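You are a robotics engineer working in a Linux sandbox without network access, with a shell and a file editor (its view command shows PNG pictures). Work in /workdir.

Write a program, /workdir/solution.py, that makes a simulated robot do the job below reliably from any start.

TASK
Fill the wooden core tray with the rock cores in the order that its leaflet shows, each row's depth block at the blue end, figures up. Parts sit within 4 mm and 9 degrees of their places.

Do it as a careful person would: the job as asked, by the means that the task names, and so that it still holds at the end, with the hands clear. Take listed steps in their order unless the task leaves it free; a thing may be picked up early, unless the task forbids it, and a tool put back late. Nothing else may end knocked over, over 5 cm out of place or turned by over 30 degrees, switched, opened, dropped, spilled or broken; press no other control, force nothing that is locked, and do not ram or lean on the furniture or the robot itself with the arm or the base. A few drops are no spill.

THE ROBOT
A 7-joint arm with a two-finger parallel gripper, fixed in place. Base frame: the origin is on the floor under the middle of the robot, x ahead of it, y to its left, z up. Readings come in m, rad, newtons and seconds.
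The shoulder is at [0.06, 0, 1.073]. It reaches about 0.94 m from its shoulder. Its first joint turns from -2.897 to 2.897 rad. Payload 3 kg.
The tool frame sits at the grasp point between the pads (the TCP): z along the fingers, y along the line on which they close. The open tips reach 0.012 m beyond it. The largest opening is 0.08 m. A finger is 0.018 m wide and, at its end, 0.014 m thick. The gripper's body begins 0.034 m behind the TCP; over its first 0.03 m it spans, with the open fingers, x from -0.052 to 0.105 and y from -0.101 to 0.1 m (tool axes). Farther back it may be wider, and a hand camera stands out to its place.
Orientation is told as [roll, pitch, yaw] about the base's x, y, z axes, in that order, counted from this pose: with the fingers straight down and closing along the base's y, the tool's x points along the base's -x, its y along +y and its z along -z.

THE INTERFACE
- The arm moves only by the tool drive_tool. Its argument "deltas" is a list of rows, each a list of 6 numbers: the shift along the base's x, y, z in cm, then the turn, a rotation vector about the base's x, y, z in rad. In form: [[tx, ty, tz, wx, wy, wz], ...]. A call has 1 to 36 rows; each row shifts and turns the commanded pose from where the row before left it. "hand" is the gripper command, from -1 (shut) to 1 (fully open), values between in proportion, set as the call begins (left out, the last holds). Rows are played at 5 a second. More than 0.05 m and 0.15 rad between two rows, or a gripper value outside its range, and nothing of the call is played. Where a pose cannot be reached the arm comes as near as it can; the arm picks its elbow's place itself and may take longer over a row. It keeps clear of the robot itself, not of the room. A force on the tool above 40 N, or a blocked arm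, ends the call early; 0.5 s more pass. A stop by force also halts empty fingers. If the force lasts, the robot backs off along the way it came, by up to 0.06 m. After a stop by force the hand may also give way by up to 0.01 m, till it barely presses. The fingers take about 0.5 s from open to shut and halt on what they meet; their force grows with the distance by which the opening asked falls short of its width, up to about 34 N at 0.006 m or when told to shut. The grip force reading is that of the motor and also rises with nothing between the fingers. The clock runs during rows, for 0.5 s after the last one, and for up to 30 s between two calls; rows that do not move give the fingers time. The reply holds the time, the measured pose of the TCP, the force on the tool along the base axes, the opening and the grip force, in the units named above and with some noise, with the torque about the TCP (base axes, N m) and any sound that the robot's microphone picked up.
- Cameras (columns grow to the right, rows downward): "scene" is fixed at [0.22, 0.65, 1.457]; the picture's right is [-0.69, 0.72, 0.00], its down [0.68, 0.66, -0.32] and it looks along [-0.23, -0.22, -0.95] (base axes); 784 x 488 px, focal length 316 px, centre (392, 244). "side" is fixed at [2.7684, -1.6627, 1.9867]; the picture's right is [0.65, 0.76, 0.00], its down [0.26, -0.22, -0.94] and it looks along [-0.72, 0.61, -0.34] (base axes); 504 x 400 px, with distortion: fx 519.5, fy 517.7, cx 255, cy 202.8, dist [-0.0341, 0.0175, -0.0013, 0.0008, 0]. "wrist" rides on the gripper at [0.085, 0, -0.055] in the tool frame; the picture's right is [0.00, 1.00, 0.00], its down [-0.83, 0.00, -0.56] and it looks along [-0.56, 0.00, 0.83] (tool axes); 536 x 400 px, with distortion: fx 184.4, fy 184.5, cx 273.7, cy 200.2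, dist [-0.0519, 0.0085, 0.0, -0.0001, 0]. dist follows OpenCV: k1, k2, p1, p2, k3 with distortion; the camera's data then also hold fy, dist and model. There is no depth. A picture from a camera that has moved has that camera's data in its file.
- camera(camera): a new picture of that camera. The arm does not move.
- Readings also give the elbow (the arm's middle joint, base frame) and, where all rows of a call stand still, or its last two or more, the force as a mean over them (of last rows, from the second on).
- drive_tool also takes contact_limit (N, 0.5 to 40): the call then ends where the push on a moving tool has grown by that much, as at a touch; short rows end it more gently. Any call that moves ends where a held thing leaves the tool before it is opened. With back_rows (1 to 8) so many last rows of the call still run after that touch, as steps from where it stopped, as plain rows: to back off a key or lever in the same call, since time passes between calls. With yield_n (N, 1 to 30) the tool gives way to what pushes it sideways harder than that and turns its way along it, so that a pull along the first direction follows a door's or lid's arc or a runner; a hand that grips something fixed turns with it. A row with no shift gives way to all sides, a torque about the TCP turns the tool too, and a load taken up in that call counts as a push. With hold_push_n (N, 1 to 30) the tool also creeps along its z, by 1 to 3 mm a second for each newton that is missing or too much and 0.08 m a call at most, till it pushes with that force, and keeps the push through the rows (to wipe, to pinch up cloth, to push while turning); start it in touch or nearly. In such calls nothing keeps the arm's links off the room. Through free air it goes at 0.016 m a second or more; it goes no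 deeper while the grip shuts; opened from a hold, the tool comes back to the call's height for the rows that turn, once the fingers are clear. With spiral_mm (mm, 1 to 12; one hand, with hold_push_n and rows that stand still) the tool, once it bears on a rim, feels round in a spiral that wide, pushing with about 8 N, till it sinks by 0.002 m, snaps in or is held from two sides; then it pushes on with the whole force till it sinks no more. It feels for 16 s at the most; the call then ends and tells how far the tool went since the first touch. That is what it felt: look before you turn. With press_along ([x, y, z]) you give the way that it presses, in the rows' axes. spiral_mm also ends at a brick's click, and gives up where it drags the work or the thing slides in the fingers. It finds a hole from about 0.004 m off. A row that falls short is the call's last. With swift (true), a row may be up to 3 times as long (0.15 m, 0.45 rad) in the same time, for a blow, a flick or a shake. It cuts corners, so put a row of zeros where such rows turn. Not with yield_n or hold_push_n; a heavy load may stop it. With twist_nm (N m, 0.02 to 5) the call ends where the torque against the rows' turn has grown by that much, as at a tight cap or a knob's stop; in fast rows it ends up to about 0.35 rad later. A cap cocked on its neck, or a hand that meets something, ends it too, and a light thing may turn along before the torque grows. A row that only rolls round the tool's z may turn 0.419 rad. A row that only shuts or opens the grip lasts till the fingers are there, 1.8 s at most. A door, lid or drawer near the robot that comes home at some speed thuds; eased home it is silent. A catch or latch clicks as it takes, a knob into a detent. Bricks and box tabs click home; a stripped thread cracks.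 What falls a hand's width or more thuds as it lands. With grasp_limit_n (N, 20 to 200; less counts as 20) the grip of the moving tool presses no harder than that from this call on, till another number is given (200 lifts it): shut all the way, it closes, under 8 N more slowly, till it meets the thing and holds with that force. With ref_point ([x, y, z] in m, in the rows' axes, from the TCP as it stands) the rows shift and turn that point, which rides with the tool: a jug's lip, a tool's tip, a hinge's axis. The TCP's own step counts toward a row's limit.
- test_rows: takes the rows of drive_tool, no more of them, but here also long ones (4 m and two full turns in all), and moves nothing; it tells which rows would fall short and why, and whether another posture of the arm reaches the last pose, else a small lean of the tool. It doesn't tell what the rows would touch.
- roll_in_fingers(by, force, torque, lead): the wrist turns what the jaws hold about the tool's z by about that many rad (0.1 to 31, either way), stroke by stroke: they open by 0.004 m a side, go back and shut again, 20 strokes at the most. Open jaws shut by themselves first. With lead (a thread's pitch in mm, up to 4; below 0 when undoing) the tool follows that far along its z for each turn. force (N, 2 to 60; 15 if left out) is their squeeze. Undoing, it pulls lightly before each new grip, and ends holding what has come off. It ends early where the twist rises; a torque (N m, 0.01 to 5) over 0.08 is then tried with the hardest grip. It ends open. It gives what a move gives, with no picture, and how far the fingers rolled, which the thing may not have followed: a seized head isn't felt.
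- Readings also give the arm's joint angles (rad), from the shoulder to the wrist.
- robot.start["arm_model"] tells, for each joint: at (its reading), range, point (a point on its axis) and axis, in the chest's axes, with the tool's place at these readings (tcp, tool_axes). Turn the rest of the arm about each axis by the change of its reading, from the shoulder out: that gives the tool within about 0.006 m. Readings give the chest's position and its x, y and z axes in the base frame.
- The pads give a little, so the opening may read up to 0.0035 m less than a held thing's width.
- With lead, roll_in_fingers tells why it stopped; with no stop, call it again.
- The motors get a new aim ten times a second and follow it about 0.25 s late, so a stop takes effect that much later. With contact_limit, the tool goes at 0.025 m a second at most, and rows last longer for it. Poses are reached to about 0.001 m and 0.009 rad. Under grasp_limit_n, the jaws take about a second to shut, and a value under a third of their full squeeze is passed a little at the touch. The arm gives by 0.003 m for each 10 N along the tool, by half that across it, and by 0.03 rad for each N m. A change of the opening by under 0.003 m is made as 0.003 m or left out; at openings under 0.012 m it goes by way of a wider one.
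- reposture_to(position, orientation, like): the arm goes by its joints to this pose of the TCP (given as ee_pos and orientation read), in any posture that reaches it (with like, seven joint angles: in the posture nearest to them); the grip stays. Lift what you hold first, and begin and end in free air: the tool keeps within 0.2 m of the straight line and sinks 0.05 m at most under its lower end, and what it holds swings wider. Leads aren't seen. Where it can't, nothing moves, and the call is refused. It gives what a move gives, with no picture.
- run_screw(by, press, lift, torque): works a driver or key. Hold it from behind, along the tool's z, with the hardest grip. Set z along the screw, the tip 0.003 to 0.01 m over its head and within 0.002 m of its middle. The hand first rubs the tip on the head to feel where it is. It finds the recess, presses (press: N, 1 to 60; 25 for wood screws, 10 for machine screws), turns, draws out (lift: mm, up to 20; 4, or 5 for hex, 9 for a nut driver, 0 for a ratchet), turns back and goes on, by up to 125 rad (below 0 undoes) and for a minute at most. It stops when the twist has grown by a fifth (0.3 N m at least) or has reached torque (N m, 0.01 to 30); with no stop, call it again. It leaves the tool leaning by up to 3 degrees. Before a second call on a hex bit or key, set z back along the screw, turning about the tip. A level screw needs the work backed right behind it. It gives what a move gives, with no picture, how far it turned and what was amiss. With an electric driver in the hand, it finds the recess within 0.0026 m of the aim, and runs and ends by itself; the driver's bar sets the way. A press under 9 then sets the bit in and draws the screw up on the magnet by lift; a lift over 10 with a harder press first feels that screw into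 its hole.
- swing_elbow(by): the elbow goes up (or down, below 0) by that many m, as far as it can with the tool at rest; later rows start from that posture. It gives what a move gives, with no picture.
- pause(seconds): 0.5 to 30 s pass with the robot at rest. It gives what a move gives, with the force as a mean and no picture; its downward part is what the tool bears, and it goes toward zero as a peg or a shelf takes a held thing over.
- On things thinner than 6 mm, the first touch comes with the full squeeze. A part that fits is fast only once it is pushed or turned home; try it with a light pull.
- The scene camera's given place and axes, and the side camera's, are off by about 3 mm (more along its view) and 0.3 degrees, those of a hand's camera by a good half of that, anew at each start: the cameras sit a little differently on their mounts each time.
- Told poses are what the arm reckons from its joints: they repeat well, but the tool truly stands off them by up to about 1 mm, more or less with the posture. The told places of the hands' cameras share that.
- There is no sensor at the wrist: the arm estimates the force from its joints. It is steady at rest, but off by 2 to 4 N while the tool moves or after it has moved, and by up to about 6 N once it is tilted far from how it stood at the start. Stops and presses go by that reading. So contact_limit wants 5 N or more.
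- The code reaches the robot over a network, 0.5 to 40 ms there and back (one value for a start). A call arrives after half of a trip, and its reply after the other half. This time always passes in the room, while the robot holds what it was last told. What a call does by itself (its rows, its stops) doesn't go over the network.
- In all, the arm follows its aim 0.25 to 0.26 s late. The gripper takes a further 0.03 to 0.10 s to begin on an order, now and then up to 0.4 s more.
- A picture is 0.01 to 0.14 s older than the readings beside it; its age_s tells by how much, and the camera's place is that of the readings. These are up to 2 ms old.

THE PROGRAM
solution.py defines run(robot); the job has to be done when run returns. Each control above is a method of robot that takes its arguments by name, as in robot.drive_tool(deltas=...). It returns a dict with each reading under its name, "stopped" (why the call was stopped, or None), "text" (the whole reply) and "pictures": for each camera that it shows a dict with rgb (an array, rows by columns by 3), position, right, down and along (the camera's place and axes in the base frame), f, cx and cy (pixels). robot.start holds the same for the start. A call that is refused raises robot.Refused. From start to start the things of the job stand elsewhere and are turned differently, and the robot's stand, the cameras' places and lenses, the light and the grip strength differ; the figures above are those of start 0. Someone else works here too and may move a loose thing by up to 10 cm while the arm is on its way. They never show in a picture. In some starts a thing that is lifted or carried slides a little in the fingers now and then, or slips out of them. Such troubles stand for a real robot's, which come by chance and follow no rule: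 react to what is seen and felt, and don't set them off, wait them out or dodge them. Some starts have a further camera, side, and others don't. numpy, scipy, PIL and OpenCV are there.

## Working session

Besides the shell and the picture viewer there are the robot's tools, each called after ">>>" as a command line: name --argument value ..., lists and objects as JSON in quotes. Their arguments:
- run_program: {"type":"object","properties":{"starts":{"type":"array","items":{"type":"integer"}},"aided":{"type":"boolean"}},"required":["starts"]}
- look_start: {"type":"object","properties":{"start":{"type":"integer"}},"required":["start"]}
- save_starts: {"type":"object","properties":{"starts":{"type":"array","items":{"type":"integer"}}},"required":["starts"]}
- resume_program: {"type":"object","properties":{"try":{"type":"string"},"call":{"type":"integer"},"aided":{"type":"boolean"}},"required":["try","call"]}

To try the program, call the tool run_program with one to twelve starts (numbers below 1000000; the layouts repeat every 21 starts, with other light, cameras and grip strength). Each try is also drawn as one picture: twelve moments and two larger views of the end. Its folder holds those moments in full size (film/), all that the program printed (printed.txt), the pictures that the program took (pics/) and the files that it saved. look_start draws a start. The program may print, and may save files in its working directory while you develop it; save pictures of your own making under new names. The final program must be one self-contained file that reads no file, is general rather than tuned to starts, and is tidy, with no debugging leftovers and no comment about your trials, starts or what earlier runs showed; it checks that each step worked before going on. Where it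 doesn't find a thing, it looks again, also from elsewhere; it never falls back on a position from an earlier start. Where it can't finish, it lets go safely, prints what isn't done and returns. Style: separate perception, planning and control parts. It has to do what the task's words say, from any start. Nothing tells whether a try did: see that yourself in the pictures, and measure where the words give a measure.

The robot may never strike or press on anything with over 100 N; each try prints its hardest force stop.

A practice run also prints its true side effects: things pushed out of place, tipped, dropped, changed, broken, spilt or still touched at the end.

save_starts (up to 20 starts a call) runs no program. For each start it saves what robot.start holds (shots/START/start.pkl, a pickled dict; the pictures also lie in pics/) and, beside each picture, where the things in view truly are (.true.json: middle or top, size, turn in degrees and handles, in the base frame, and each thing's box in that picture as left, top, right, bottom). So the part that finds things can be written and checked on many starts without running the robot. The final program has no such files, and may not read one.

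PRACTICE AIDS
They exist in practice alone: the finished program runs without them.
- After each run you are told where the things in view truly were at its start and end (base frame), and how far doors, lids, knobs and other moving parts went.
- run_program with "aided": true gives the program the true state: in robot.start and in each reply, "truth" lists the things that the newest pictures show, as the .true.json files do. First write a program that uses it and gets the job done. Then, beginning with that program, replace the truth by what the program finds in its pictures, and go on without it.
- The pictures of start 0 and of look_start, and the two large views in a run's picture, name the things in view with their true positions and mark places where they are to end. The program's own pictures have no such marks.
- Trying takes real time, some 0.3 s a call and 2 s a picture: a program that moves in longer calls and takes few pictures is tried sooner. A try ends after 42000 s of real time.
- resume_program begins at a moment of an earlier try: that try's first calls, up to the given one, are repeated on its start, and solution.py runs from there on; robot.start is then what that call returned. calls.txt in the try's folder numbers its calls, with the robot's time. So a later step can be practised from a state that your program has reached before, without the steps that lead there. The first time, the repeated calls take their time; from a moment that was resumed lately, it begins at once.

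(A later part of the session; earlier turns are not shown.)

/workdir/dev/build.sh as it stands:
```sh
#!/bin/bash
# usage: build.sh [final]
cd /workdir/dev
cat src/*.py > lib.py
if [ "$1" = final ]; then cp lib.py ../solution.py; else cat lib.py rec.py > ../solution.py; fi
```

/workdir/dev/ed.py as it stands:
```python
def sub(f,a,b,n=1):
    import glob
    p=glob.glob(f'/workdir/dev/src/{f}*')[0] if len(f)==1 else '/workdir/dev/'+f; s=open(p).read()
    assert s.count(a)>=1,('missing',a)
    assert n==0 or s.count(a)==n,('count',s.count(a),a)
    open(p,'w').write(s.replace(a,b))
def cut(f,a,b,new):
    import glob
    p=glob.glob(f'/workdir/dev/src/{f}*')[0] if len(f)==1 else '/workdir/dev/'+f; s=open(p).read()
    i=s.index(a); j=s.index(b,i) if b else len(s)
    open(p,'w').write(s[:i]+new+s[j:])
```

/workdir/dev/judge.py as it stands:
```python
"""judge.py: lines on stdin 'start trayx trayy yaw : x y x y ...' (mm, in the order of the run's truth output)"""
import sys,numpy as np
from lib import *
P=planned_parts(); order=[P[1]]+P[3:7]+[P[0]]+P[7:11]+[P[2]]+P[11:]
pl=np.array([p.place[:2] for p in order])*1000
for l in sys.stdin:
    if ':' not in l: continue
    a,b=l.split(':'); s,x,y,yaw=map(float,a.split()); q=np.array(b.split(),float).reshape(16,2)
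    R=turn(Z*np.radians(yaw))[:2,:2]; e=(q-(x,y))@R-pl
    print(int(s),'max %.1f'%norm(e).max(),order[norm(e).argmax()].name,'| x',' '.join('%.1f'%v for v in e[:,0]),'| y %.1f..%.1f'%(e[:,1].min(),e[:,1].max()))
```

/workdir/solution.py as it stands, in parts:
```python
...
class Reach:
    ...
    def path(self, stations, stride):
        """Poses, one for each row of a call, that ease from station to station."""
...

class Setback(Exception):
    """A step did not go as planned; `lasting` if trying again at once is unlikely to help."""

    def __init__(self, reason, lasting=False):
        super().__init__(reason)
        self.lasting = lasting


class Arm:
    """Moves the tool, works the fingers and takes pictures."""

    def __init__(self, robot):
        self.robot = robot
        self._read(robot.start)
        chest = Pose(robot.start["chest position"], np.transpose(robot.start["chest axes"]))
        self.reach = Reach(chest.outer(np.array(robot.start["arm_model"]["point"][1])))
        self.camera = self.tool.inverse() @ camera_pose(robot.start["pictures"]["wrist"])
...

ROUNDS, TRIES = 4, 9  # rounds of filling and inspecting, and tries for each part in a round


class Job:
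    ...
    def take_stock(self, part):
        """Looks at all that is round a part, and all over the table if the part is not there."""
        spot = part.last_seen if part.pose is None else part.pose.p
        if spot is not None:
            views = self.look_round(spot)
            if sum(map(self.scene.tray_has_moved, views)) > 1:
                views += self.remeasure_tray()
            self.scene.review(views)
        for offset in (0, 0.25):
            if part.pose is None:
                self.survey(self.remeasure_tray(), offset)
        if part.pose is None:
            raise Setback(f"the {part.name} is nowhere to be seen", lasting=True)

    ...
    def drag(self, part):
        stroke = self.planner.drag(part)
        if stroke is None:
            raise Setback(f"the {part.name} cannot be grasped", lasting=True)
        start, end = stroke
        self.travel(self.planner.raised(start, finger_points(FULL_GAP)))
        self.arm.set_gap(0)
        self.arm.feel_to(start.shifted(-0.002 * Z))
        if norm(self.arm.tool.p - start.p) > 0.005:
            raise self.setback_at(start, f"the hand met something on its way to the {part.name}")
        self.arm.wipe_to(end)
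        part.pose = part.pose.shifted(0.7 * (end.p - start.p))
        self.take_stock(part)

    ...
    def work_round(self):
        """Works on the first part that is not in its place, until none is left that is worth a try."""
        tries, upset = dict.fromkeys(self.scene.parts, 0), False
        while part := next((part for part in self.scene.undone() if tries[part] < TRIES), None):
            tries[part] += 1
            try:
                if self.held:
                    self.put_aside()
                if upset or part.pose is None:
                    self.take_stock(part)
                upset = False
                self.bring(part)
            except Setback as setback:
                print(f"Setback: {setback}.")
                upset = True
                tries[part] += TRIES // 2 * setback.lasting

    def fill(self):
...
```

View /workdir/dev/l.png

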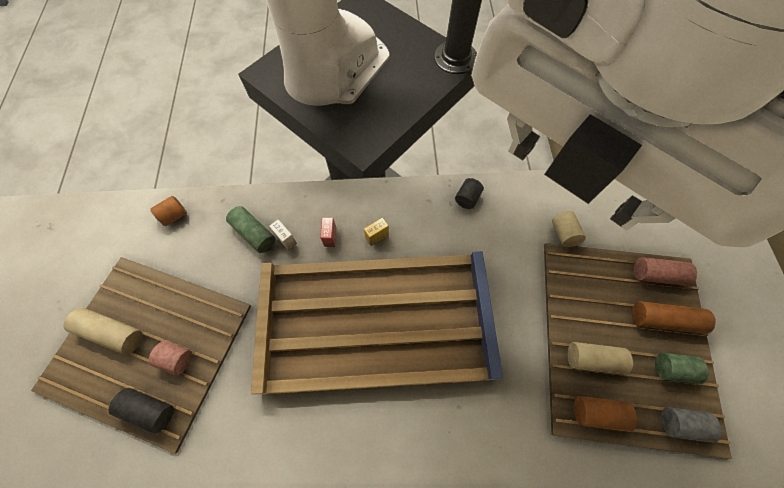

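```bash
cd /workdir/dev; cat > /tmp/e.py <<'E'
import sys; sys.path.insert(0,'/workdir/dev')
from ed import *
cut('k','class Setback(Exception):','class Arm:','''class Setback(Exception):
    """A step did not go as planned."""


class Impasse(Setback):
    """A setback after which trying again at once is unlikely to help."""


''')
sub('m','raise Setback(f"the {part.name} is nowhere to be seen", lasting=True)','raise Impasse(f"the {part.name} is nowhere to be seen")')
sub('m','raise Setback(f"the {part.name} cannot be grasped", lasting=True)','raise Impasse(f"the {part.name} cannot be grasped")')
sub('m','''            except Setback as setback:
                print(f"Setback: {setback}.")
                upset = True
                tries[part] += TRIES // 2 * setback.lasting
''','''            except SETBACKS as setback:
                print(f"Setback: {setback}.")
                upset = True
                tries[part] += TRIES // 2 * isinstance(setback, Impasse)
''')
sub('m','    except Setback as setback:','    except SETBACKS as setback:')
sub('m','''tries for each part in a round
''','''tries for each part in a round
SETBACKS = (Setback, ValueError)  # the latter comes from a fit that has nothing to go on
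''')
E
python3 /tmp/e.py; ./build.sh final; cd ..; python3 -m pyflakes solution.py 2>&1 | head; python3 -c "import solution"; awk 'length>120' solution.py | wc -l; wc -l solution.py; grep -n -i "start\b\|trial\|debug\|print(" solution.py | grep -i "#\|\"\"\"\|print" ; python3 - <<'E'
import re,ast
s=open('/workdir/solution.py').read(); t=ast.parse(s)
names=[n.name for n in ast.walk(t) if isinstance(n,(ast.FunctionDef,ast.ClassDef))]+[x.id for n in t.body if isinstance(n,ast.Assign) for x in ast.walk(n.targets[0]) if isinstance(x,ast.Name)]
print([n for n in names if len(re.findall(r'\b'+n+r'\b',s))<2])
E
python3 --version
```

```text
python3.13: No module named pyflakes
0
1972 solution.py
1144:WORK_AREA = np.array([(-0.56, -0.23), (0.62, 0.42)])  # of the table, in the tray's frame at the start
1578:        """Lifts the hand and takes up the posture of the start again, facing the way it does now."""
1936:                print(f"Setback: {setback}.")
1962:        print(f"Setback: {setback}.")
1972:    print(f"Not in place: {undone}." if undone else "All depth blocks and cores are in their places.")
['__matmul__']
Python 3.13.15
```

>>> run_program --starts '[105,106,107,108,109,111,112]'

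```text
start 105: the program ran to its end; ended at 592 s after 340 calls; force stops 0; side effects: none; picture: runs/026_start105/film.png
truly, at the start (base frame, m): red depth block middle [0.337, 0.353, 0.759], turned -112.0 degrees; long sandstone core middle [0.088, 0.739, 0.766], turned -59.0 degrees; short sandstone core middle [0.666, 0.11, 0.766], turned -30.0 degrees; medium sandstone core middle [0.264, 0.716, 0.766], turned -59.0 degrees; medium limestone core middle [0.204, 0.68, 0.766], turned -59.0 degrees; yellow depth block middle [0.204, 0.387, 0.759], turned 42.0 degrees; short limestone core middle [0.12, 0.477, 0.758], turned 137.0 degrees; long limestone core middle [0.7, 0.17, 0.766], turned -30.0 degrees; short schist core middle [0.148, 0.775, 0.766], turned -59.0 degrees; long schist core middle [0.382, 0.283, 0.758], turned -1.0 degrees; white depth block middle [0.288, 0.379, 0.759], turned -18.0 degrees; long basalt core middle [0.739, 0.38, 0.758], turned 159.0 degrees; short basalt core middle [0.222, 0.479, 0.758], turned -150.0 degrees; short granite core middle [0.605, 0.225, 0.766], turned -30.0 degrees; long granite core middle [0.027, 0.703, 0.766], turned -59.0 degrees; gneiss core middle [0.208, 0.81, 0.766], turned -59.0 degrees
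truly, at the end (base frame, m): red depth block middle [0.354, 0.622, 0.774], turned -135.0 degrees; long sandstone core middle [0.396, 0.582, 0.773], turned -45.0 degrees; short sandstone core middle [0.442, 0.532, 0.773], turned 135.0 degrees; medium sandstone core middle [0.483, 0.495, 0.773], turned -45.0 degrees; medium limestone core middle [0.533, 0.445, 0.773], turned -45.0 degrees; yellow depth block middle [0.315, 0.584, 0.774], turned 46.0 degrees; short limestone core middle [0.339, 0.558, 0.773], turned 135.0 degrees; long limestone core middle [0.391, 0.507, 0.773], turned -45.0 degrees; short schist core middle [0.444, 0.454, 0.773], turned -45.0 degrees; long schist core middle [0.49, 0.409, 0.773], turned -45.0 degrees; white depth block middle [0.276, 0.544, 0.774], turned 44.0 degrees; long basalt core middle [0.306, 0.511, 0.773], turned 135.0 degrees; short basalt core middle [0.346, 0.473, 0.773], turned 135.0 degrees; short granite core middle [0.375, 0.443, 0.773], turned -46.0 degrees; long granite core middle [0.416, 0.403, 0.773], turned -46.0 degrees; gneiss core middle [0.463, 0.36, 0.773], turned -45.0 degrees
Setback: the 40 mm sandstone core left the fingers.
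Setback: the 52 mm gneiss core left the fingers.
All depth blocks and cores are in their places.

start 106: the program ran to its end; ended at 529 s after 311 calls; force stops 0; side effects: none; picture: runs/026_start106/film.png
truly, at the start (base frame, m): red depth block middle [0.304, 0.191, 0.759], turned 2.0 degrees; long sandstone core middle [0.018, 0.612, 0.766], turned -45.0 degrees; short sandstone core middle [0.432, 0.104, 0.758], turned -86.0 degrees; medium sandstone core middle [0.355, 0.669, 0.758], turned -73.0 degrees; medium limestone core middle [0.145, 0.583, 0.766], turned -45.0 degrees; yellow depth block middle [0.15, 0.389, 0.759], turned 139.0 degrees; short limestone core middle [0.046, 0.484, 0.766], turned -45.0 degrees; long limestone core middle [0.644, 0.179, 0.766], turned -30.0 degrees; short schist core middle [0.067, 0.661, 0.766], turned -45.0 degrees; long schist core middle [0.376, 0.127, 0.758], turned -157.0 degrees; white depth block middle [0.09, 0.391, 0.759], turned -136.0 degrees; long basalt core middle [0.599, 0.352, 0.763], turned 93.0 degrees; short basalt core middle [0.095, 0.534, 0.766], turned -45.0 degrees; short granite core middle [0.549, 0.234, 0.766], turned -30.0 degrees; long granite core middle [-0.032, 0.562, 0.766], turned -45.0 degrees; gneiss core middle [0.307, 0.768, 0.758], turned -157.0 degrees
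truly, at the end (base frame, m): red depth block middle [0.285, 0.551, 0.774], turned 46.0 degrees; long sandstone core middle [0.326, 0.51, 0.773], turned -45.0 degrees; short sandstone core middle [0.374, 0.463, 0.773], turned -46.0 degrees; medium sandstone core middle [0.411, 0.425, 0.773], turned -45.0 degrees; medium limestone core middle [0.461, 0.375, 0.773], turned -45.0 degrees; yellow depth block middle [0.245, 0.513, 0.774], turned 46.0 degrees; short limestone core middle [0.27, 0.488, 0.773], turned -45.0 degrees; long limestone core middle [0.321, 0.436, 0.773], turned -45.0 degrees; short schist core middle [0.373, 0.384, 0.773], turned -45.0 degrees; long schist core middle [0.419, 0.337, 0.773], turned -45.0 degrees; white depth block middle [0.206, 0.474, 0.774], turned -135.0 degrees; long basalt core middle [0.236, 0.44, 0.773], turned 135.0 degrees; short basalt core middle [0.276, 0.403, 0.773], turned -45.0 degrees; short granite core middle [0.304, 0.374, 0.773], turned -45.0 degrees; long granite core middle [0.345, 0.333, 0.773], turned -45.0 degrees; gneiss core middle [0.39, 0.288, 0.773], turned 134.0 degrees
All depth blocks and cores are in their places.

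start 107: the program ran to its end; ended at 635 s after 358 calls; force stops 0; side effects: none; picture: runs/026_start107/film.png
truly, at the start (base frame, m): red depth block middle [0.317, 0.24, 0.759], turned 164.0 degrees; long sandstone core middle [-0.017, 0.707, 0.766], turned -44.0 degrees; short sandstone core middle [0.498, 0.04, 0.758], turned -170.0 degrees; medium sandstone core middle [0.3, 0.743, 0.758], turned -19.0 degrees; medium limestone core middle [0.11, 0.681, 0.766], turned -44.0 degrees; yellow depth block middle [0.163, 0.422, 0.759], turned 67.0 degrees; short limestone core middle [0.115, 0.513, 0.758], turned -60.0 degrees; long limestone core middle [0.649, 0.196, 0.766], turned -22.0 degrees; short schist core middle [0.031, 0.757, 0.766], turned -44.0 degrees; long schist core middle [0.37, 0.156, 0.758], turned -65.0 degrees; white depth block middle [0.345, 0.285, 0.759], turned -152.0 degrees; long basalt core middle [0.573, 0.301, 0.766], turned -22.0 degrees; short basalt core middle [0.061, 0.631, 0.766], turned -44.0 degrees; short granite core middle [0.546, 0.236, 0.766], turned -22.0 degrees; long granite core middle [-0.066, 0.657, 0.766], turned -44.0 degrees; gneiss core middle [0.135, 0.832, 0.762], turned -166.0 degrees
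truly, at the end (base frame, m): red depth block middle [0.284, 0.621, 0.774], turned -135.0 degrees; long sandstone core middle [0.326, 0.581, 0.773], turned -45.0 degrees; short sandstone core middle [0.374, 0.533, 0.773], turned -45.0 degrees; medium sandstone core middle [0.412, 0.495, 0.773], turned 136.0 degrees; medium limestone core middle [0.463, 0.444, 0.773], turned -45.0 degrees; yellow depth block middle [0.245, 0.583, 0.774], turned 46.0 degrees; short limestone core middle [0.269, 0.558, 0.773], turned -44.0 degrees; long limestone core middle [0.321, 0.506, 0.773], turned -45.0 degrees; short schist core middle [0.373, 0.455, 0.773], turned -45.0 degrees; long schist core middle [0.419, 0.408, 0.773], turned -45.0 degrees; white depth block middle [0.204, 0.544, 0.774], turned -135.0 degrees; long basalt core middle [0.236, 0.513, 0.773], turned -45.0 degrees; short basalt core middle [0.274, 0.474, 0.773], turned -45.0 degrees; short granite core middle [0.305, 0.445, 0.773], turned -45.0 degrees; long granite core middle [0.345, 0.403, 0.773], turned -46.0 degrees; gneiss core middle [0.39, 0.357, 0.773], turned 135.0 degrees
Setback: the hand met something on its way to the 52 mm gneiss core.
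Setback: the hand met something on its way to the 52 mm gneiss core.
All depth blocks and cores are in their places.

start 108: the program ran to its end; ended at 775 s after 433 calls; force stops 0; side effects: none; picture: runs/026_start108/film.png
truly, at the start (base frame, m): red depth block middle [0.445, -0.036, 0.759], turned -156.0 degrees; long sandstone core middle [0.537, 0.409, 0.766], turned -90.0 degrees; short sandstone core middle [0.454, -0.368, 0.766], turned -87.0 degrees; medium sandstone core middle [0.745, 0.37, 0.758], turned -104.0 degrees; medium limestone core middle [0.606, 0.298, 0.766], turned -90.0 degrees; yellow depth block middle [0.5, 0.197, 0.759], turned -100.0 degrees; short limestone core middle [0.466, 0.26, 0.766], turned 88.0 degrees; long limestone core middle [0.524, -0.365, 0.766], turned -87.0 degrees; short schist core middle [0.752, 0.551, 0.758], turned -135.0 degrees; long schist core middle [0.503, -0.116, 0.758], turned 81.0 degrees; white depth block middle [0.438, 0.116, 0.759], turned 20.0 degrees; long basalt core middle [0.589, -0.252, 0.766], turned -87.0 degrees; short basalt core middle [0.536, 0.299, 0.766], turned -90.0 degrees; short granite core middle [0.519, -0.255, 0.766], turned -87.0 degrees; long granite core middle [0.467, 0.409, 0.766], turned -90.0 degrees; gneiss core middle [0.849, 0.376, 0.758], turned -37.0 degrees
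truly, at the end (base frame, m): red depth block middle [0.691, 0.19, 0.774], turned 1.0 degrees; long sandstone core middle [0.691, 0.133, 0.773], turned -90.0 degrees; short sandstone core middle [0.691, 0.063, 0.773], turned -90.0 degrees; medium sandstone core middle [0.692, 0.008, 0.773], turned -90.0 degrees; medium limestone core middle [0.691, -0.063, 0.773], turned -90.0 degrees; yellow depth block middle [0.636, 0.189, 0.774], turned -179.0 degrees; short limestone core middle [0.635, 0.155, 0.773], turned 90.0 degrees; long limestone core middle [0.637, 0.082, 0.773], turned -90.0 degrees; short schist core middle [0.635, 0.008, 0.773], turned 90.0 degrees; long schist core middle [0.635, -0.058, 0.773], turned 90.0 degrees; white depth block middle [0.58, 0.188, 0.774], turned 1.0 degrees; long basalt core middle [0.583, 0.145, 0.773], turned -90.0 degrees; short basalt core middle [0.579, 0.089, 0.773], turned -90.0 degrees; short granite core middle [0.579, 0.048, 0.773], turned -89.0 degrees; long granite core middle [0.579, -0.009, 0.773], turned -90.0 degrees; gneiss core middle [0.579, -0.072, 0.773], turned 91.0 degrees
Setback: the red depth block left the fingers.
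Setback: the 96 mm limestone core left the fingers.
Setback: the 40 mm basalt core left the fingers.
All depth blocks and cores are in their places.

start 109: the program ran to its end; ended at 605 s after 335 calls; force stops 0; side effects: none; picture: runs/026_start109/film.png
truly, at the start (base frame, m): red depth block middle [0.54, 0.06, 0.759], turned -135.0 degrees; long sandstone core middle [0.333, 0.426, 0.766], turned -44.0 degrees; short sandstone core middle [0.734, -0.119, 0.758], turned -109.0 degrees; medium sandstone core middle [0.514, 0.524, 0.762], turned -171.0 degrees; medium limestone core middle [0.461, 0.4, 0.766], turned -44.0 degrees; yellow depth block middle [0.466, 0.117, 0.759], turned 59.0 degrees; short limestone core middle [0.321, 0.274, 0.763], turned -131.0 degrees; long limestone core middle [0.913, -0.05, 0.766], turned -67.0 degrees; short schist core middle [0.248, 0.486, 0.758], turned 25.0 degrees; long schist core middle [0.61, 0.005, 0.758], turned 137.0 degrees; white depth block middle [0.494, 0.183, 0.759], turned 109.0 degrees; long basalt core middle [0.934, 0.079, 0.766], turned -67.0 degrees; short basalt core middle [0.413, 0.35, 0.766], turned -44.0 degrees; short granite core middle [0.87, 0.051, 0.766], turned -67.0 degrees; long granite core middle [0.285, 0.375, 0.766], turned -44.0 degrees; gneiss core middle [0.476, 0.687, 0.758], turned -40.0 degrees
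truly, at the end (base frame, m): red depth block middle [0.601, 0.375, 0.774], turned -135.0 degrees; long sandstone core middle [0.643, 0.335, 0.773], turned -45.0 degrees; short sandstone core middle [0.692, 0.286, 0.773], turned -45.0 degrees; medium sandstone core middle [0.73, 0.246, 0.773], turned 135.0 degrees; medium limestone core middle [0.779, 0.198, 0.773], turned -45.0 degrees; yellow depth block middle [0.562, 0.337, 0.774], turned 46.0 degrees; short limestone core middle [0.587, 0.312, 0.773], turned -45.0 degrees; long limestone core middle [0.638, 0.259, 0.773], turned -45.0 degrees; short schist core middle [0.691, 0.208, 0.773], turned -45.0 degrees; long schist core middle [0.737, 0.161, 0.773], turned 135.0 degrees; white depth block middle [0.524, 0.297, 0.774], turned -135.0 degrees; long basalt core middle [0.554, 0.265, 0.773], turned -45.0 degrees; short basalt core middle [0.593, 0.226, 0.773], turned -45.0 degrees; short granite core middle [0.621, 0.196, 0.773], turned -45.0 degrees; long granite core middle [0.663, 0.156, 0.773], turned -45.0 degrees; gneiss core middle [0.707, 0.11, 0.773], turned -45.0 degrees
All depth blocks and cores are in their places.

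start 111: the program ran to its end; ended at 582 s after 337 calls; force stops 0; side effects: none; picture: runs/026_start111/film.png
truly, at the start (base frame, m): red depth block middle [0.385, 0.333, 0.759], turned -124.0 degrees; long sandstone core middle [0.164, 0.626, 0.766], turned -47.0 degrees; short sandstone core middle [0.823, -0.094, 0.758], turned -115.0 degrees; medium sandstone core middle [0.341, 0.643, 0.766], turned -47.0 degrees; medium limestone core middle [0.29, 0.595, 0.766], turned -47.0 degrees; yellow depth block middle [0.386, 0.233, 0.759], turned -127.0 degrees; short limestone core middle [0.246, 0.364, 0.758], turned 80.0 degrees; long limestone core middle [0.709, 0.054, 0.766], turned -36.0 degrees; short schist core middle [0.214, 0.675, 0.766], turned -47.0 degrees; long schist core middle [0.558, 0.077, 0.766], turned -37.0 degrees; white depth block middle [0.348, 0.263, 0.759], turned -173.0 degrees; long basalt core middle [0.84, 0.244, 0.758], turned 126.0 degrees; short basalt core middle [0.212, 0.523, 0.766], turned 134.0 degrees; short granite core middle [0.62, 0.118, 0.766], turned -36.0 degrees; long granite core middle [0.064, 0.513, 0.758], turned 123.0 degrees; gneiss core middle [0.265, 0.723, 0.766], turned -47.0 degrees
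truly, at the end (base frame, m): red depth block middle [0.426, 0.552, 0.774], turned -135.0 degrees; long sandstone core middle [0.465, 0.512, 0.773], turned -45.0 degrees; short sandstone core middle [0.512, 0.46, 0.773], turned -45.0 degrees; medium sandstone core middle [0.553, 0.424, 0.773], turned -45.0 degrees; medium limestone core middle [0.603, 0.374, 0.773], turned -45.0 degrees; yellow depth block middle [0.385, 0.512, 0.774], turned -136.0 degrees; short limestone core middle [0.41, 0.488, 0.773], turned 135.0 degrees; long limestone core middle [0.462, 0.436, 0.773], turned -45.0 degrees; short schist core middle [0.514, 0.383, 0.773], turned -45.0 degrees; long schist core middle [0.561, 0.339, 0.773], turned -45.0 degrees; white depth block middle [0.347, 0.473, 0.774], turned -135.0 degrees; long basalt core middle [0.376, 0.441, 0.773], turned 135.0 degrees; short basalt core middle [0.416, 0.403, 0.773], turned 135.0 degrees; short granite core middle [0.446, 0.373, 0.773], turned -45.0 degrees; long granite core middle [0.486, 0.332, 0.773], turned 135.0 degrees; gneiss core middle [0.531, 0.288, 0.773], turned -45.0 degrees
All depth blocks and cores are in their places.

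start 112: the program ran to its end; ended at 605 s after 335 calls; force stops 0; side effects: none; picture: runs/026_start112/film.png
truly, at the start (base frame, m): red depth block middle [0.359, 0.125, 0.759], turned -104.0 degrees; long sandstone core middle [0.434, 0.482, 0.766], turned -90.0 degrees; short sandstone core middle [0.341, -0.239, 0.758], turned -128.0 degrees; medium sandstone core middle [0.693, 0.403, 0.758], turned -61.0 degrees; medium limestone core middle [0.504, 0.372, 0.766], turned -90.0 degrees; yellow depth block middle [0.314, 0.272, 0.759], turned 154.0 degrees; short limestone core middle [0.316, 0.41, 0.763], turned 8.0 degrees; long limestone core middle [0.512, -0.32, 0.766], turned -104.0 degrees; short schist core middle [0.541, 0.54, 0.766], turned 67.0 degrees; long schist core middle [0.344, -0.063, 0.758], turned 126.0 degrees; white depth block middle [0.383, 0.248, 0.759], turned -168.0 degrees; long basalt core middle [0.607, -0.23, 0.766], turned -104.0 degrees; short basalt core middle [0.434, 0.372, 0.766], turned -90.0 degrees; short granite core middle [0.539, -0.213, 0.766], turned -104.0 degrees; long granite core middle [0.364, 0.482, 0.766], turned -90.0 degrees; gneiss core middle [0.774, 0.46, 0.758], turned 50.0 degrees
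truly, at the end (base frame, m): red depth block middle [0.591, 0.239, 0.774], turned 180.0 degrees; long sandstone core middle [0.591, 0.182, 0.773], turned -90.0 degrees; short sandstone core middle [0.59, 0.112, 0.773], turned -90.0 degrees; medium sandstone core middle [0.591, 0.059, 0.773], turned 90.0 degrees; medium limestone core middle [0.591, -0.011, 0.773], turned -90.0 degrees; yellow depth block middle [0.534, 0.239, 0.774], turned -180.0 degrees; short limestone core middle [0.535, 0.206, 0.773], turned -90.0 degrees; long limestone core middle [0.535, 0.133, 0.773], turned -90.0 degrees; short schist core middle [0.535, 0.059, 0.773], turned 90.0 degrees; long schist core middle [0.535, -0.007, 0.773], turned 90.0 degrees; white depth block middle [0.479, 0.241, 0.774], turned -180.0 degrees; long basalt core middle [0.479, 0.197, 0.773], turned -90.0 degrees; short basalt core middle [0.479, 0.14, 0.773], turned -90.0 degrees; short granite core middle [0.479, 0.1, 0.773], turned -90.0 degrees; long granite core middle [0.479, 0.042, 0.773], turned -90.0 degrees; gneiss core middle [0.482, -0.021, 0.773], turned 89.0 degrees
All depth blocks and cores are in their places.
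```

```bash
cd /workdir/dev; cp ../solution.py final_026.py; python3 judge.py <<'E'
105 413.7 484.4 -45 : 354 622 396 582 442 532 483 495 533 445 315 584 339 558 391 507 444 454 490 409 276 544 306 511 346 473 375 443 416 403 463 360
106 343 413.7 -45 : 285 551 326 510 374 463 411 425 461 375 245 513 270 488 321 436 373 384 419 337 206 474 236 440 276 403 304 374 345 333 390 288
107 343 484.4 -45 : 284 621 326 581 374 533 412 495 463 444 245 583 269 558 321 506 373 455 419 408 204 544 236 513 274 474 305 445 345 403 390 357
108 635 50 -90 : 691 190 691 133 691 63 692 8 691 -63 636 189 635 155 637 82 635 8 635 -58 580 188 583 145 579 89 579 48 579 -9 579 -72
109 661.2 236.9 -45 : 601 375 643 335 692 286 730 246 779 198 562 337 587 312 638 259 691 208 737 161 524 297 554 265 593 226 621 196 663 156 707 110
111 484.4 413.7 -45 : 426 552 465 512 512 460 553 424 603 374 385 512 410 488 462 436 514 383 561 339 347 473 376 441 416 403 446 373 486 332 531 288
112 535 100 -90 : 591 239 591 182 590 112 591 59 591 -11 534 239 535 206 535 133 535 59 535 -7 479 241 479 197 479 140 479 100 479 42 482 -21
E
```

```text
105 max 2.4 68 mm basalt core | x -0.2 -0.4 -1.6 -0.7 -0.1 -0.9 -0.2 -1.0 0.3 -1.1 0.1 0.2 -0.1 0.2 0.0 0.3 | y -2.3..1.9
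106 max 2.3 65 mm sandstone core | x 1.2 1.1 -0.9 -2.1 -1.5 -0.2 0.5 -0.3 -0.5 -0.4 0.1 0.9 -0.1 -1.2 -0.7 -0.5 | y -2.1..1.8
107 max 2.1 40 mm basalt core | x 1.0 0.8 -0.4 -0.9 1.1 0.3 0.3 0.2 -0.7 -0.6 -0.9 -0.7 -1.7 -0.7 -0.2 0.7 | y -1.9..1.3
108 max 3.0 68 mm basalt core | x -0.7 -1.8 -1.0 -0.2 0.7 0.3 -0.3 -1.0 -0.7 -0.3 1.6 0.1 0.7 0.3 -0.1 -0.6 | y -1.0..3.0
109 max 2.6 40 mm granite core | x -0.9 -1.1 -0.9 0.0 -1.5 -1.6 -0.9 -1.0 -1.2 -1.1 0.1 -0.5 -0.8 -1.2 -0.7 -0.5 | y -2.3..1.5
111 max 3.0 40 mm sandstone core | x 0.2 -2.1 -1.2 -0.9 -0.4 -0.5 -0.5 -0.6 -0.0 -1.3 0.5 -0.8 -1.1 -0.1 -0.2 -0.7 | y -2.7..1.5
112 max 2.5 52 mm gneiss core | x 0.3 -0.8 0.0 -1.2 -1.3 0.3 -1.3 -2.0 -1.7 -1.3 -1.4 -1.9 -0.3 -1.7 -1.1 -1.6 | y -1.0..2.0
```

View /workdir/runs/026_start108/film.png

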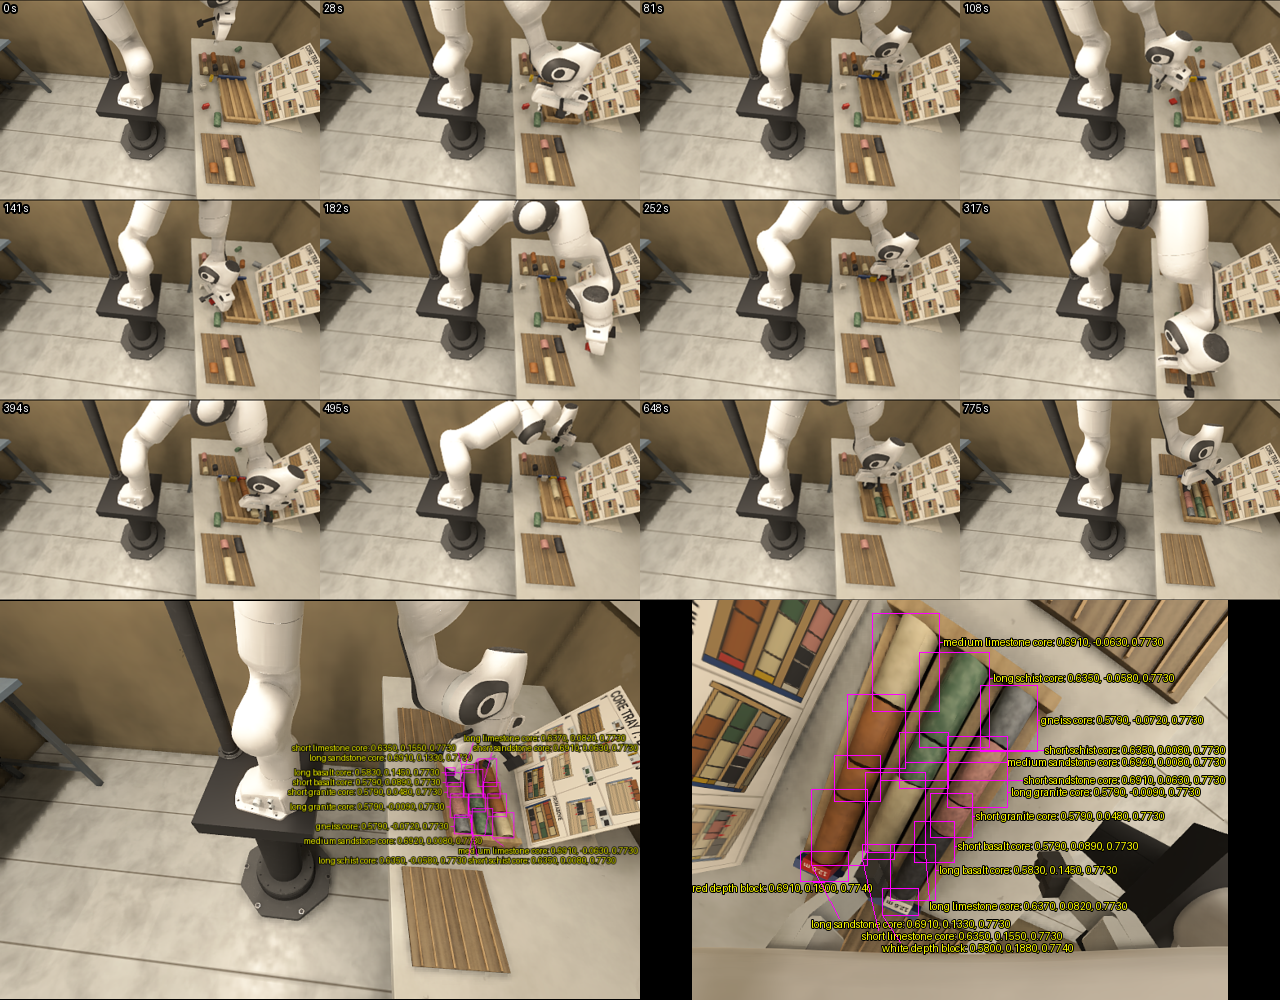

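>>> run_program --starts '[110,113,114,115,116,117,118]'

```text
start 110: the program ran to its end; ended at 588 s after 331 calls; force stops 0; side effects: none; picture: runs/027_start110/film.png
truly, at the start (base frame, m): red depth block middle [0.319, -0.274, 0.759], turned 146.0 degrees; long sandstone core middle [0.762, -0.036, 0.766], turned -129.0 degrees; short sandstone core middle [0.156, -0.426, 0.758], turned 19.0 degrees; medium sandstone core middle [0.803, -0.209, 0.766], turned -129.0 degrees; medium limestone core middle [0.748, -0.166, 0.766], turned -129.0 degrees; yellow depth block middle [0.384, -0.176, 0.759], turned 61.0 degrees; short limestone core middle [0.546, 0.018, 0.758], turned 71.0 degrees; long limestone core middle [0.196, -0.66, 0.766], turned -124.0 degrees; short schist core middle [0.816, -0.079, 0.766], turned -129.0 degrees; long schist core middle [0.228, -0.309, 0.758], turned 113.0 degrees; white depth block middle [0.39, -0.262, 0.759], turned 27.0 degrees; long basalt core middle [0.316, -0.609, 0.766], turned -124.0 degrees; short basalt core middle [0.693, -0.122, 0.766], turned -129.0 degrees; short granite core middle [0.281, -0.368, 0.758], turned 58.0 degrees; long granite core middle [0.629, 0.076, 0.758], turned -155.0 degrees; gneiss core middle [0.871, -0.123, 0.766], turned -129.0 degrees
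truly, at the end (base frame, m): red depth block middle [0.623, -0.283, 0.774], turned 137.0 degrees; long sandstone core middle [0.583, -0.323, 0.773], turned -135.0 degrees; short sandstone core middle [0.534, -0.374, 0.773], turned 44.0 degrees; medium sandstone core middle [0.494, -0.413, 0.773], turned -135.0 degrees; medium limestone core middle [0.446, -0.462, 0.773], turned -135.0 degrees; yellow depth block middle [0.582, -0.245, 0.774], turned 135.0 degrees; short limestone core middle [0.558, -0.269, 0.773], turned 45.0 degrees; long limestone core middle [0.507, -0.321, 0.773], turned -135.0 degrees; short schist core middle [0.455, -0.373, 0.773], turned -135.0 degrees; long schist core middle [0.409, -0.42, 0.773], turned -135.0 degrees; white depth block middle [0.545, -0.205, 0.774], turned -45.0 degrees; long basalt core middle [0.512, -0.237, 0.773], turned -135.0 degrees; short basalt core middle [0.474, -0.275, 0.773], turned -135.0 degrees; short granite core middle [0.444, -0.304, 0.773], turned 45.0 degrees; long granite core middle [0.404, -0.345, 0.773], turned -135.0 degrees; gneiss core middle [0.358, -0.39, 0.773], turned -135.0 degrees
All depth blocks and cores are in their places.

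start 113: the program ran to its end; ended at 537 s after 311 calls; force stops 0; side effects: none; picture: runs/027_start113/film.png
truly, at the start (base frame, m): red depth block middle [0.385, 0.162, 0.759], turned -20.0 degrees; long sandstone core middle [0.11, 0.687, 0.766], turned -59.0 degrees; short sandstone core middle [0.486, 0.025, 0.758], turned 14.0 degrees; medium sandstone core middle [0.287, 0.664, 0.766], turned -59.0 degrees; medium limestone core middle [0.234, 0.616, 0.766], turned -58.0 degrees; yellow depth block middle [0.315, 0.312, 0.759], turned 154.0 degrees; short limestone core middle [0.247, 0.371, 0.758], turned -122.0 degrees; long limestone core middle [0.682, 0.12, 0.766], turned -65.0 degrees; short schist core middle [0.171, 0.723, 0.766], turned -59.0 degrees; long schist core middle [0.447, 0.184, 0.758], turned -85.0 degrees; white depth block middle [0.347, 0.209, 0.759], turned 71.0 degrees; long basalt core middle [0.769, 0.235, 0.763], turned -142.0 degrees; short basalt core middle [0.151, 0.38, 0.758], turned 132.0 degrees; short granite core middle [0.635, 0.22, 0.766], turned -65.0 degrees; long granite core middle [0.05, 0.651, 0.766], turned -59.0 degrees; gneiss core middle [0.231, 0.758, 0.766], turned -59.0 degrees
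truly, at the end (base frame, m): red depth block middle [0.354, 0.55, 0.774], turned 45.0 degrees; long sandstone core middle [0.396, 0.511, 0.773], turned -45.0 degrees; short sandstone core middle [0.445, 0.462, 0.773], turned 135.0 degrees; medium sandstone core middle [0.483, 0.424, 0.773], turned -45.0 degrees; medium limestone core middle [0.534, 0.375, 0.773], turned -45.0 degrees; yellow depth block middle [0.315, 0.511, 0.774], turned -135.0 degrees; short limestone core middle [0.34, 0.488, 0.773], turned -45.0 degrees; long limestone core middle [0.391, 0.436, 0.773], turned -45.0 degrees; short schist core middle [0.444, 0.383, 0.773], turned -45.0 degrees; long schist core middle [0.489, 0.336, 0.773], turned -45.0 degrees; white depth block middle [0.275, 0.473, 0.774], turned 46.0 degrees; long basalt core middle [0.306, 0.441, 0.773], turned -45.0 degrees; short basalt core middle [0.345, 0.403, 0.773], turned 135.0 degrees; short granite core middle [0.375, 0.373, 0.773], turned -45.0 degrees; long granite core middle [0.416, 0.333, 0.773], turned -45.0 degrees; gneiss core middle [0.46, 0.287, 0.773], turned -45.0 degrees
All depth blocks and cores are in their places.

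start 114: the program ran to its end; ended at 635 s after 348 calls; force stops 0; side effects: none; picture: runs/027_start114/film.png
truly, at the start (base frame, m): red depth block middle [0.476, -0.144, 0.759], turned 84.0 degrees; long sandstone core middle [0.593, 0.489, 0.758], turned 139.0 degrees; short sandstone core middle [0.467, -0.436, 0.758], turned -26.0 degrees; medium sandstone core middle [0.776, 0.266, 0.763], turned -160.0 degrees; medium limestone core middle [0.648, 0.251, 0.766], turned -88.0 degrees; yellow depth block middle [0.52, 0.123, 0.759], turned -83.0 degrees; short limestone core middle [0.508, 0.245, 0.766], turned -88.0 degrees; long limestone core middle [0.685, -0.408, 0.766], turned -62.0 degrees; short schist core middle [0.643, 0.361, 0.766], turned -88.0 degrees; long schist core middle [0.572, -0.343, 0.766], turned -62.0 degrees; white depth block middle [0.478, 0.03, 0.759], turned 106.0 degrees; long basalt core middle [0.696, -0.278, 0.766], turned -62.0 degrees; short basalt core middle [0.578, 0.248, 0.766], turned -88.0 degrees; short granite core middle [0.634, -0.31, 0.766], turned -62.0 degrees; long granite core middle [0.503, 0.355, 0.766], turned -88.0 degrees; gneiss core middle [0.859, 0.366, 0.758], turned 157.0 degrees
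truly, at the end (base frame, m): red depth block middle [0.739, 0.139, 0.774], turned 180.0 degrees; long sandstone core middle [0.741, 0.081, 0.773], turned 90.0 degrees; short sandstone core middle [0.74, 0.012, 0.773], turned 87.0 degrees; medium sandstone core middle [0.741, -0.042, 0.773], turned -90.0 degrees; medium limestone core middle [0.741, -0.112, 0.773], turned -90.0 degrees; yellow depth block middle [0.685, 0.14, 0.774], turned 0.0 degrees; short limestone core middle [0.684, 0.106, 0.773], turned -90.0 degrees; long limestone core middle [0.685, 0.031, 0.773], turned -90.0 degrees; short schist core middle [0.685, -0.043, 0.773], turned -90.0 degrees; long schist core middle [0.684, -0.108, 0.773], turned -90.0 degrees; white depth block middle [0.629, 0.14, 0.774], turned 180.0 degrees; long basalt core middle [0.629, 0.096, 0.773], turned -90.0 degrees; short basalt core middle [0.629, 0.04, 0.773], turned -90.0 degrees; short granite core middle [0.628, -0.002, 0.773], turned -90.0 degrees; long granite core middle [0.629, -0.058, 0.773], turned -90.0 degrees; gneiss core middle [0.629, -0.122, 0.773], turned 90.0 degrees
Setback: the 95 mm sandstone core left the fingers.
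All depth blocks and cores are in their places.

start 115: the program ran to its end; ended at 654 s after 354 calls; force stops 0; side effects: none; picture: runs/027_start115/film.png
truly, at the start (base frame, m): red depth block middle [0.384, 0.131, 0.759], turned -11.0 degrees; long sandstone core middle [0.484, 0.621, 0.758], turned -173.0 degrees; short sandstone core middle [0.338, -0.238, 0.758], turned 121.0 degrees; medium sandstone core middle [0.681, 0.255, 0.758], turned -72.0 degrees; medium limestone core middle [0.509, 0.409, 0.766], turned -88.0 degrees; yellow depth block middle [0.348, 0.282, 0.759], turned 146.0 degrees; short limestone core middle [0.369, 0.404, 0.766], turned -88.0 degrees; long limestone core middle [0.558, -0.341, 0.758], turned 14.0 degrees; short schist core middle [0.506, 0.519, 0.766], turned -88.0 degrees; long schist core middle [0.462, -0.154, 0.766], turned -75.0 degrees; white depth block middle [0.355, 0.054, 0.759], turned -93.0 degrees; long basalt core middle [0.597, -0.118, 0.766], turned -75.0 degrees; short basalt core middle [0.439, 0.407, 0.766], turned -88.0 degrees; short granite core middle [0.53, -0.136, 0.766], turned -75.0 degrees; long granite core middle [0.366, 0.514, 0.766], turned -88.0 degrees; gneiss core middle [0.688, 0.416, 0.758], turned 39.0 degrees
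truly, at the end (base frame, m): red depth block middle [0.591, 0.29, 0.774], turned -1.0 degrees; long sandstone core middle [0.591, 0.231, 0.773], turned 90.0 degrees; short sandstone core middle [0.591, 0.163, 0.773], turned -90.0 degrees; medium sandstone core middle [0.591, 0.11, 0.773], turned -90.0 degrees; medium limestone core middle [0.591, 0.039, 0.773], turned -90.0 degrees; yellow depth block middle [0.536, 0.289, 0.774], turned -180.0 degrees; short limestone core middle [0.535, 0.255, 0.773], turned -90.0 degrees; long limestone core middle [0.535, 0.181, 0.773], turned 90.0 degrees; short schist core middle [0.535, 0.109, 0.773], turned -91.0 degrees; long schist core middle [0.535, 0.042, 0.773], turned -90.0 degrees; white depth block middle [0.48, 0.289, 0.774], turned -179.0 degrees; long basalt core middle [0.479, 0.245, 0.773], turned -90.0 degrees; short basalt core middle [0.479, 0.191, 0.773], turned -90.0 degrees; short granite core middle [0.478, 0.148, 0.773], turned -91.0 degrees; long granite core middle [0.479, 0.092, 0.773], turned -90.0 degrees; gneiss core middle [0.477, 0.03, 0.773], turned 90.0 degrees
Setback: the 40 mm sandstone core left the fingers.
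Setback: the 52 mm gneiss core left the fingers.
All depth blocks and cores are in their places.

start 116: the program ran to its end; ended at 609 s after 348 calls; force stops 0; side effects: none; picture: runs/027_start116/film.png
truly, at the start (base frame, m): red depth block middle [0.385, 0.02, 0.759], turned -143.0 degrees; long sandstone core middle [0.495, 0.47, 0.766], turned -90.0 degrees; short sandstone core middle [0.415, -0.246, 0.758], turned 100.0 degrees; medium sandstone core middle [0.635, 0.36, 0.766], turned -90.0 degrees; medium limestone core middle [0.565, 0.36, 0.766], turned -90.0 degrees; yellow depth block middle [0.353, 0.198, 0.759], turned -22.0 degrees; short limestone core middle [0.425, 0.36, 0.766], turned -90.0 degrees; long limestone core middle [0.571, -0.286, 0.766], turned -103.0 degrees; short schist core middle [0.598, 0.572, 0.758], turned -148.0 degrees; long schist core middle [0.536, -0.126, 0.766], turned 77.0 degrees; white depth block middle [0.413, 0.173, 0.759], turned -76.0 degrees; long basalt core middle [0.663, -0.194, 0.766], turned -103.0 degrees; short basalt core middle [0.495, 0.36, 0.766], turned -90.0 degrees; short granite core middle [0.595, -0.179, 0.766], turned -103.0 degrees; long granite core middle [0.425, 0.47, 0.766], turned -90.0 degrees; gneiss core middle [0.744, 0.485, 0.758], turned 106.0 degrees
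truly, at the end (base frame, m): red depth block middle [0.639, 0.239, 0.774], turned 179.0 degrees; long sandstone core middle [0.641, 0.183, 0.773], turned -91.0 degrees; short sandstone core middle [0.64, 0.113, 0.773], turned 89.0 degrees; medium sandstone core middle [0.641, 0.058, 0.773], turned -90.0 degrees; medium limestone core middle [0.641, -0.011, 0.773], turned -89.0 degrees; yellow depth block middle [0.585, 0.239, 0.774], turned 0.0 degrees; short limestone core middle [0.585, 0.205, 0.773], turned -90.0 degrees; long limestone core middle [0.585, 0.131, 0.773], turned -90.0 degrees; short schist core middle [0.585, 0.059, 0.773], turned -90.0 degrees; long schist core middle [0.585, -0.008, 0.773], turned 90.0 degrees; white depth block middle [0.529, 0.241, 0.774], turned 2.0 degrees; long basalt core middle [0.529, 0.196, 0.773], turned -90.0 degrees; short basalt core middle [0.529, 0.14, 0.773], turned -90.0 degrees; short granite core middle [0.529, 0.099, 0.773], turned -89.0 degrees; long granite core middle [0.529, 0.042, 0.773], turned -90.0 degrees; gneiss core middle [0.53, -0.022, 0.773], turned 90.0 degrees
Setback: the fingers did not close on the 48 mm schist core.
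All depth blocks and cores are in their places.

start 117: the program ran to its end; ended at 557 s after 315 calls; force stops 0; side effects: none; picture: runs/027_start117/film.png
truly, at the start (base frame, m): red depth block middle [0.395, -0.149, 0.759], turned 131.0 degrees; long sandstone core middle [0.416, 0.349, 0.766], turned -92.0 degrees; short sandstone core middle [0.371, -0.44, 0.758], turned -68.0 degrees; medium sandstone core middle [0.618, 0.284, 0.762], turned -4.0 degrees; medium limestone core middle [0.483, 0.237, 0.766], turned -92.0 degrees; yellow depth block middle [0.324, 0.022, 0.759], turned 75.0 degrees; short limestone core middle [0.39, 0.107, 0.758], turned 128.0 degrees; long limestone core middle [0.525, -0.564, 0.758], turned 179.0 degrees; short schist core middle [0.486, 0.347, 0.766], turned -92.0 degrees; long schist core middle [0.463, -0.327, 0.766], turned -91.0 degrees; white depth block middle [0.378, -0.086, 0.759], turned -117.0 degrees; long basalt core middle [0.603, -0.329, 0.766], turned -91.0 degrees; short basalt core middle [0.411, 0.2, 0.766], turned -92.0 degrees; short granite core middle [0.533, -0.328, 0.766], turned -91.0 degrees; long granite core middle [0.346, 0.351, 0.766], turned -92.0 degrees; gneiss core middle [0.556, 0.345, 0.766], turned -92.0 degrees
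truly, at the end (base frame, m): red depth block middle [0.59, 0.09, 0.774], turned -180.0 degrees; long sandstone core middle [0.591, 0.033, 0.773], turned -90.0 degrees; short sandstone core middle [0.591, -0.037, 0.773], turned 90.0 degrees; medium sandstone core middle [0.591, -0.09, 0.773], turned -91.0 degrees; medium limestone core middle [0.591, -0.161, 0.773], turned -90.0 degrees; yellow depth block middle [0.536, 0.089, 0.774], turned 0.0 degrees; short limestone core middle [0.535, 0.055, 0.773], turned 90.0 degrees; long limestone core middle [0.537, -0.02, 0.773], turned -91.0 degrees; short schist core middle [0.535, -0.092, 0.773], turned -90.0 degrees; long schist core middle [0.535, -0.157, 0.773], turned -90.0 degrees; white depth block middle [0.48, 0.09, 0.774], turned 1.0 degrees; long basalt core middle [0.478, 0.046, 0.773], turned -90.0 degrees; short basalt core middle [0.478, -0.009, 0.773], turned -90.0 degrees; short granite core middle [0.48, -0.051, 0.773], turned -90.0 degrees; long granite core middle [0.48, -0.108, 0.773], turned -90.0 degrees; gneiss core middle [0.48, -0.172, 0.773], turned -90.0 degrees
All depth blocks and cores are in their places.

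start 118: the program ran to its end; ended at 772 s after 426 calls; force stops 0; side effects: none; picture: runs/027_start118/film.png
truly, at the start (base frame, m): red depth block middle [0.29, 0.262, 0.759], turned -139.0 degrees; long sandstone core middle [0.056, 0.731, 0.766], turned -55.0 degrees; short sandstone core middle [0.437, 0.039, 0.758], turned 171.0 degrees; medium sandstone core middle [0.234, 0.721, 0.766], turned -55.0 degrees; medium limestone core middle [0.177, 0.681, 0.766], turned -55.0 degrees; yellow depth block middle [0.239, 0.319, 0.759], turned -14.0 degrees; short limestone core middle [0.031, 0.546, 0.762], turned -132.0 degrees; long limestone core middle [0.612, 0.136, 0.766], turned -68.0 degrees; short schist core middle [0.114, 0.771, 0.766], turned -55.0 degrees; long schist core middle [0.369, 0.165, 0.758], turned -91.0 degrees; white depth block middle [0.341, 0.212, 0.759], turned 84.0 degrees; long basalt core middle [0.635, 0.265, 0.766], turned -68.0 degrees; short basalt core middle [0.083, 0.387, 0.758], turned -169.0 degrees; short granite core middle [0.57, 0.238, 0.766], turned -68.0 degrees; long granite core middle [-0.001, 0.691, 0.766], turned -55.0 degrees; gneiss core middle [0.171, 0.812, 0.766], turned -55.0 degrees
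truly, at the end (base frame, m): red depth block middle [0.283, 0.553, 0.774], turned -135.0 degrees; long sandstone core middle [0.323, 0.512, 0.773], turned -45.0 degrees; short sandstone core middle [0.375, 0.463, 0.773], turned -45.0 degrees; medium sandstone core middle [0.412, 0.423, 0.773], turned -45.0 degrees; medium limestone core middle [0.461, 0.375, 0.773], turned -45.0 degrees; yellow depth block middle [0.244, 0.513, 0.774], turned -135.0 degrees; short limestone core middle [0.268, 0.488, 0.773], turned 135.0 degrees; long limestone core middle [0.32, 0.437, 0.773], turned -45.0 degrees; short schist core middle [0.372, 0.383, 0.773], turned -45.0 degrees; long schist core middle [0.419, 0.338, 0.773], turned -45.0 degrees; white depth block middle [0.204, 0.473, 0.774], turned -136.0 degrees; long basalt core middle [0.236, 0.441, 0.773], turned -45.0 degrees; short basalt core middle [0.275, 0.403, 0.773], turned 135.0 degrees; short granite core middle [0.304, 0.373, 0.773], turned -44.0 degrees; long granite core middle [0.344, 0.333, 0.773], turned -44.0 degrees; gneiss core middle [0.389, 0.287, 0.773], turned -45.0 degrees
Setback: the yellow depth block left the fingers.
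solution.py:1026: RuntimeWarning: invalid value encountered in arccos
  return offset, np.arccos(min(level, 1))
Setback: the 40 mm sandstone core left the fingers.
All depth blocks and cores are in their places.
```

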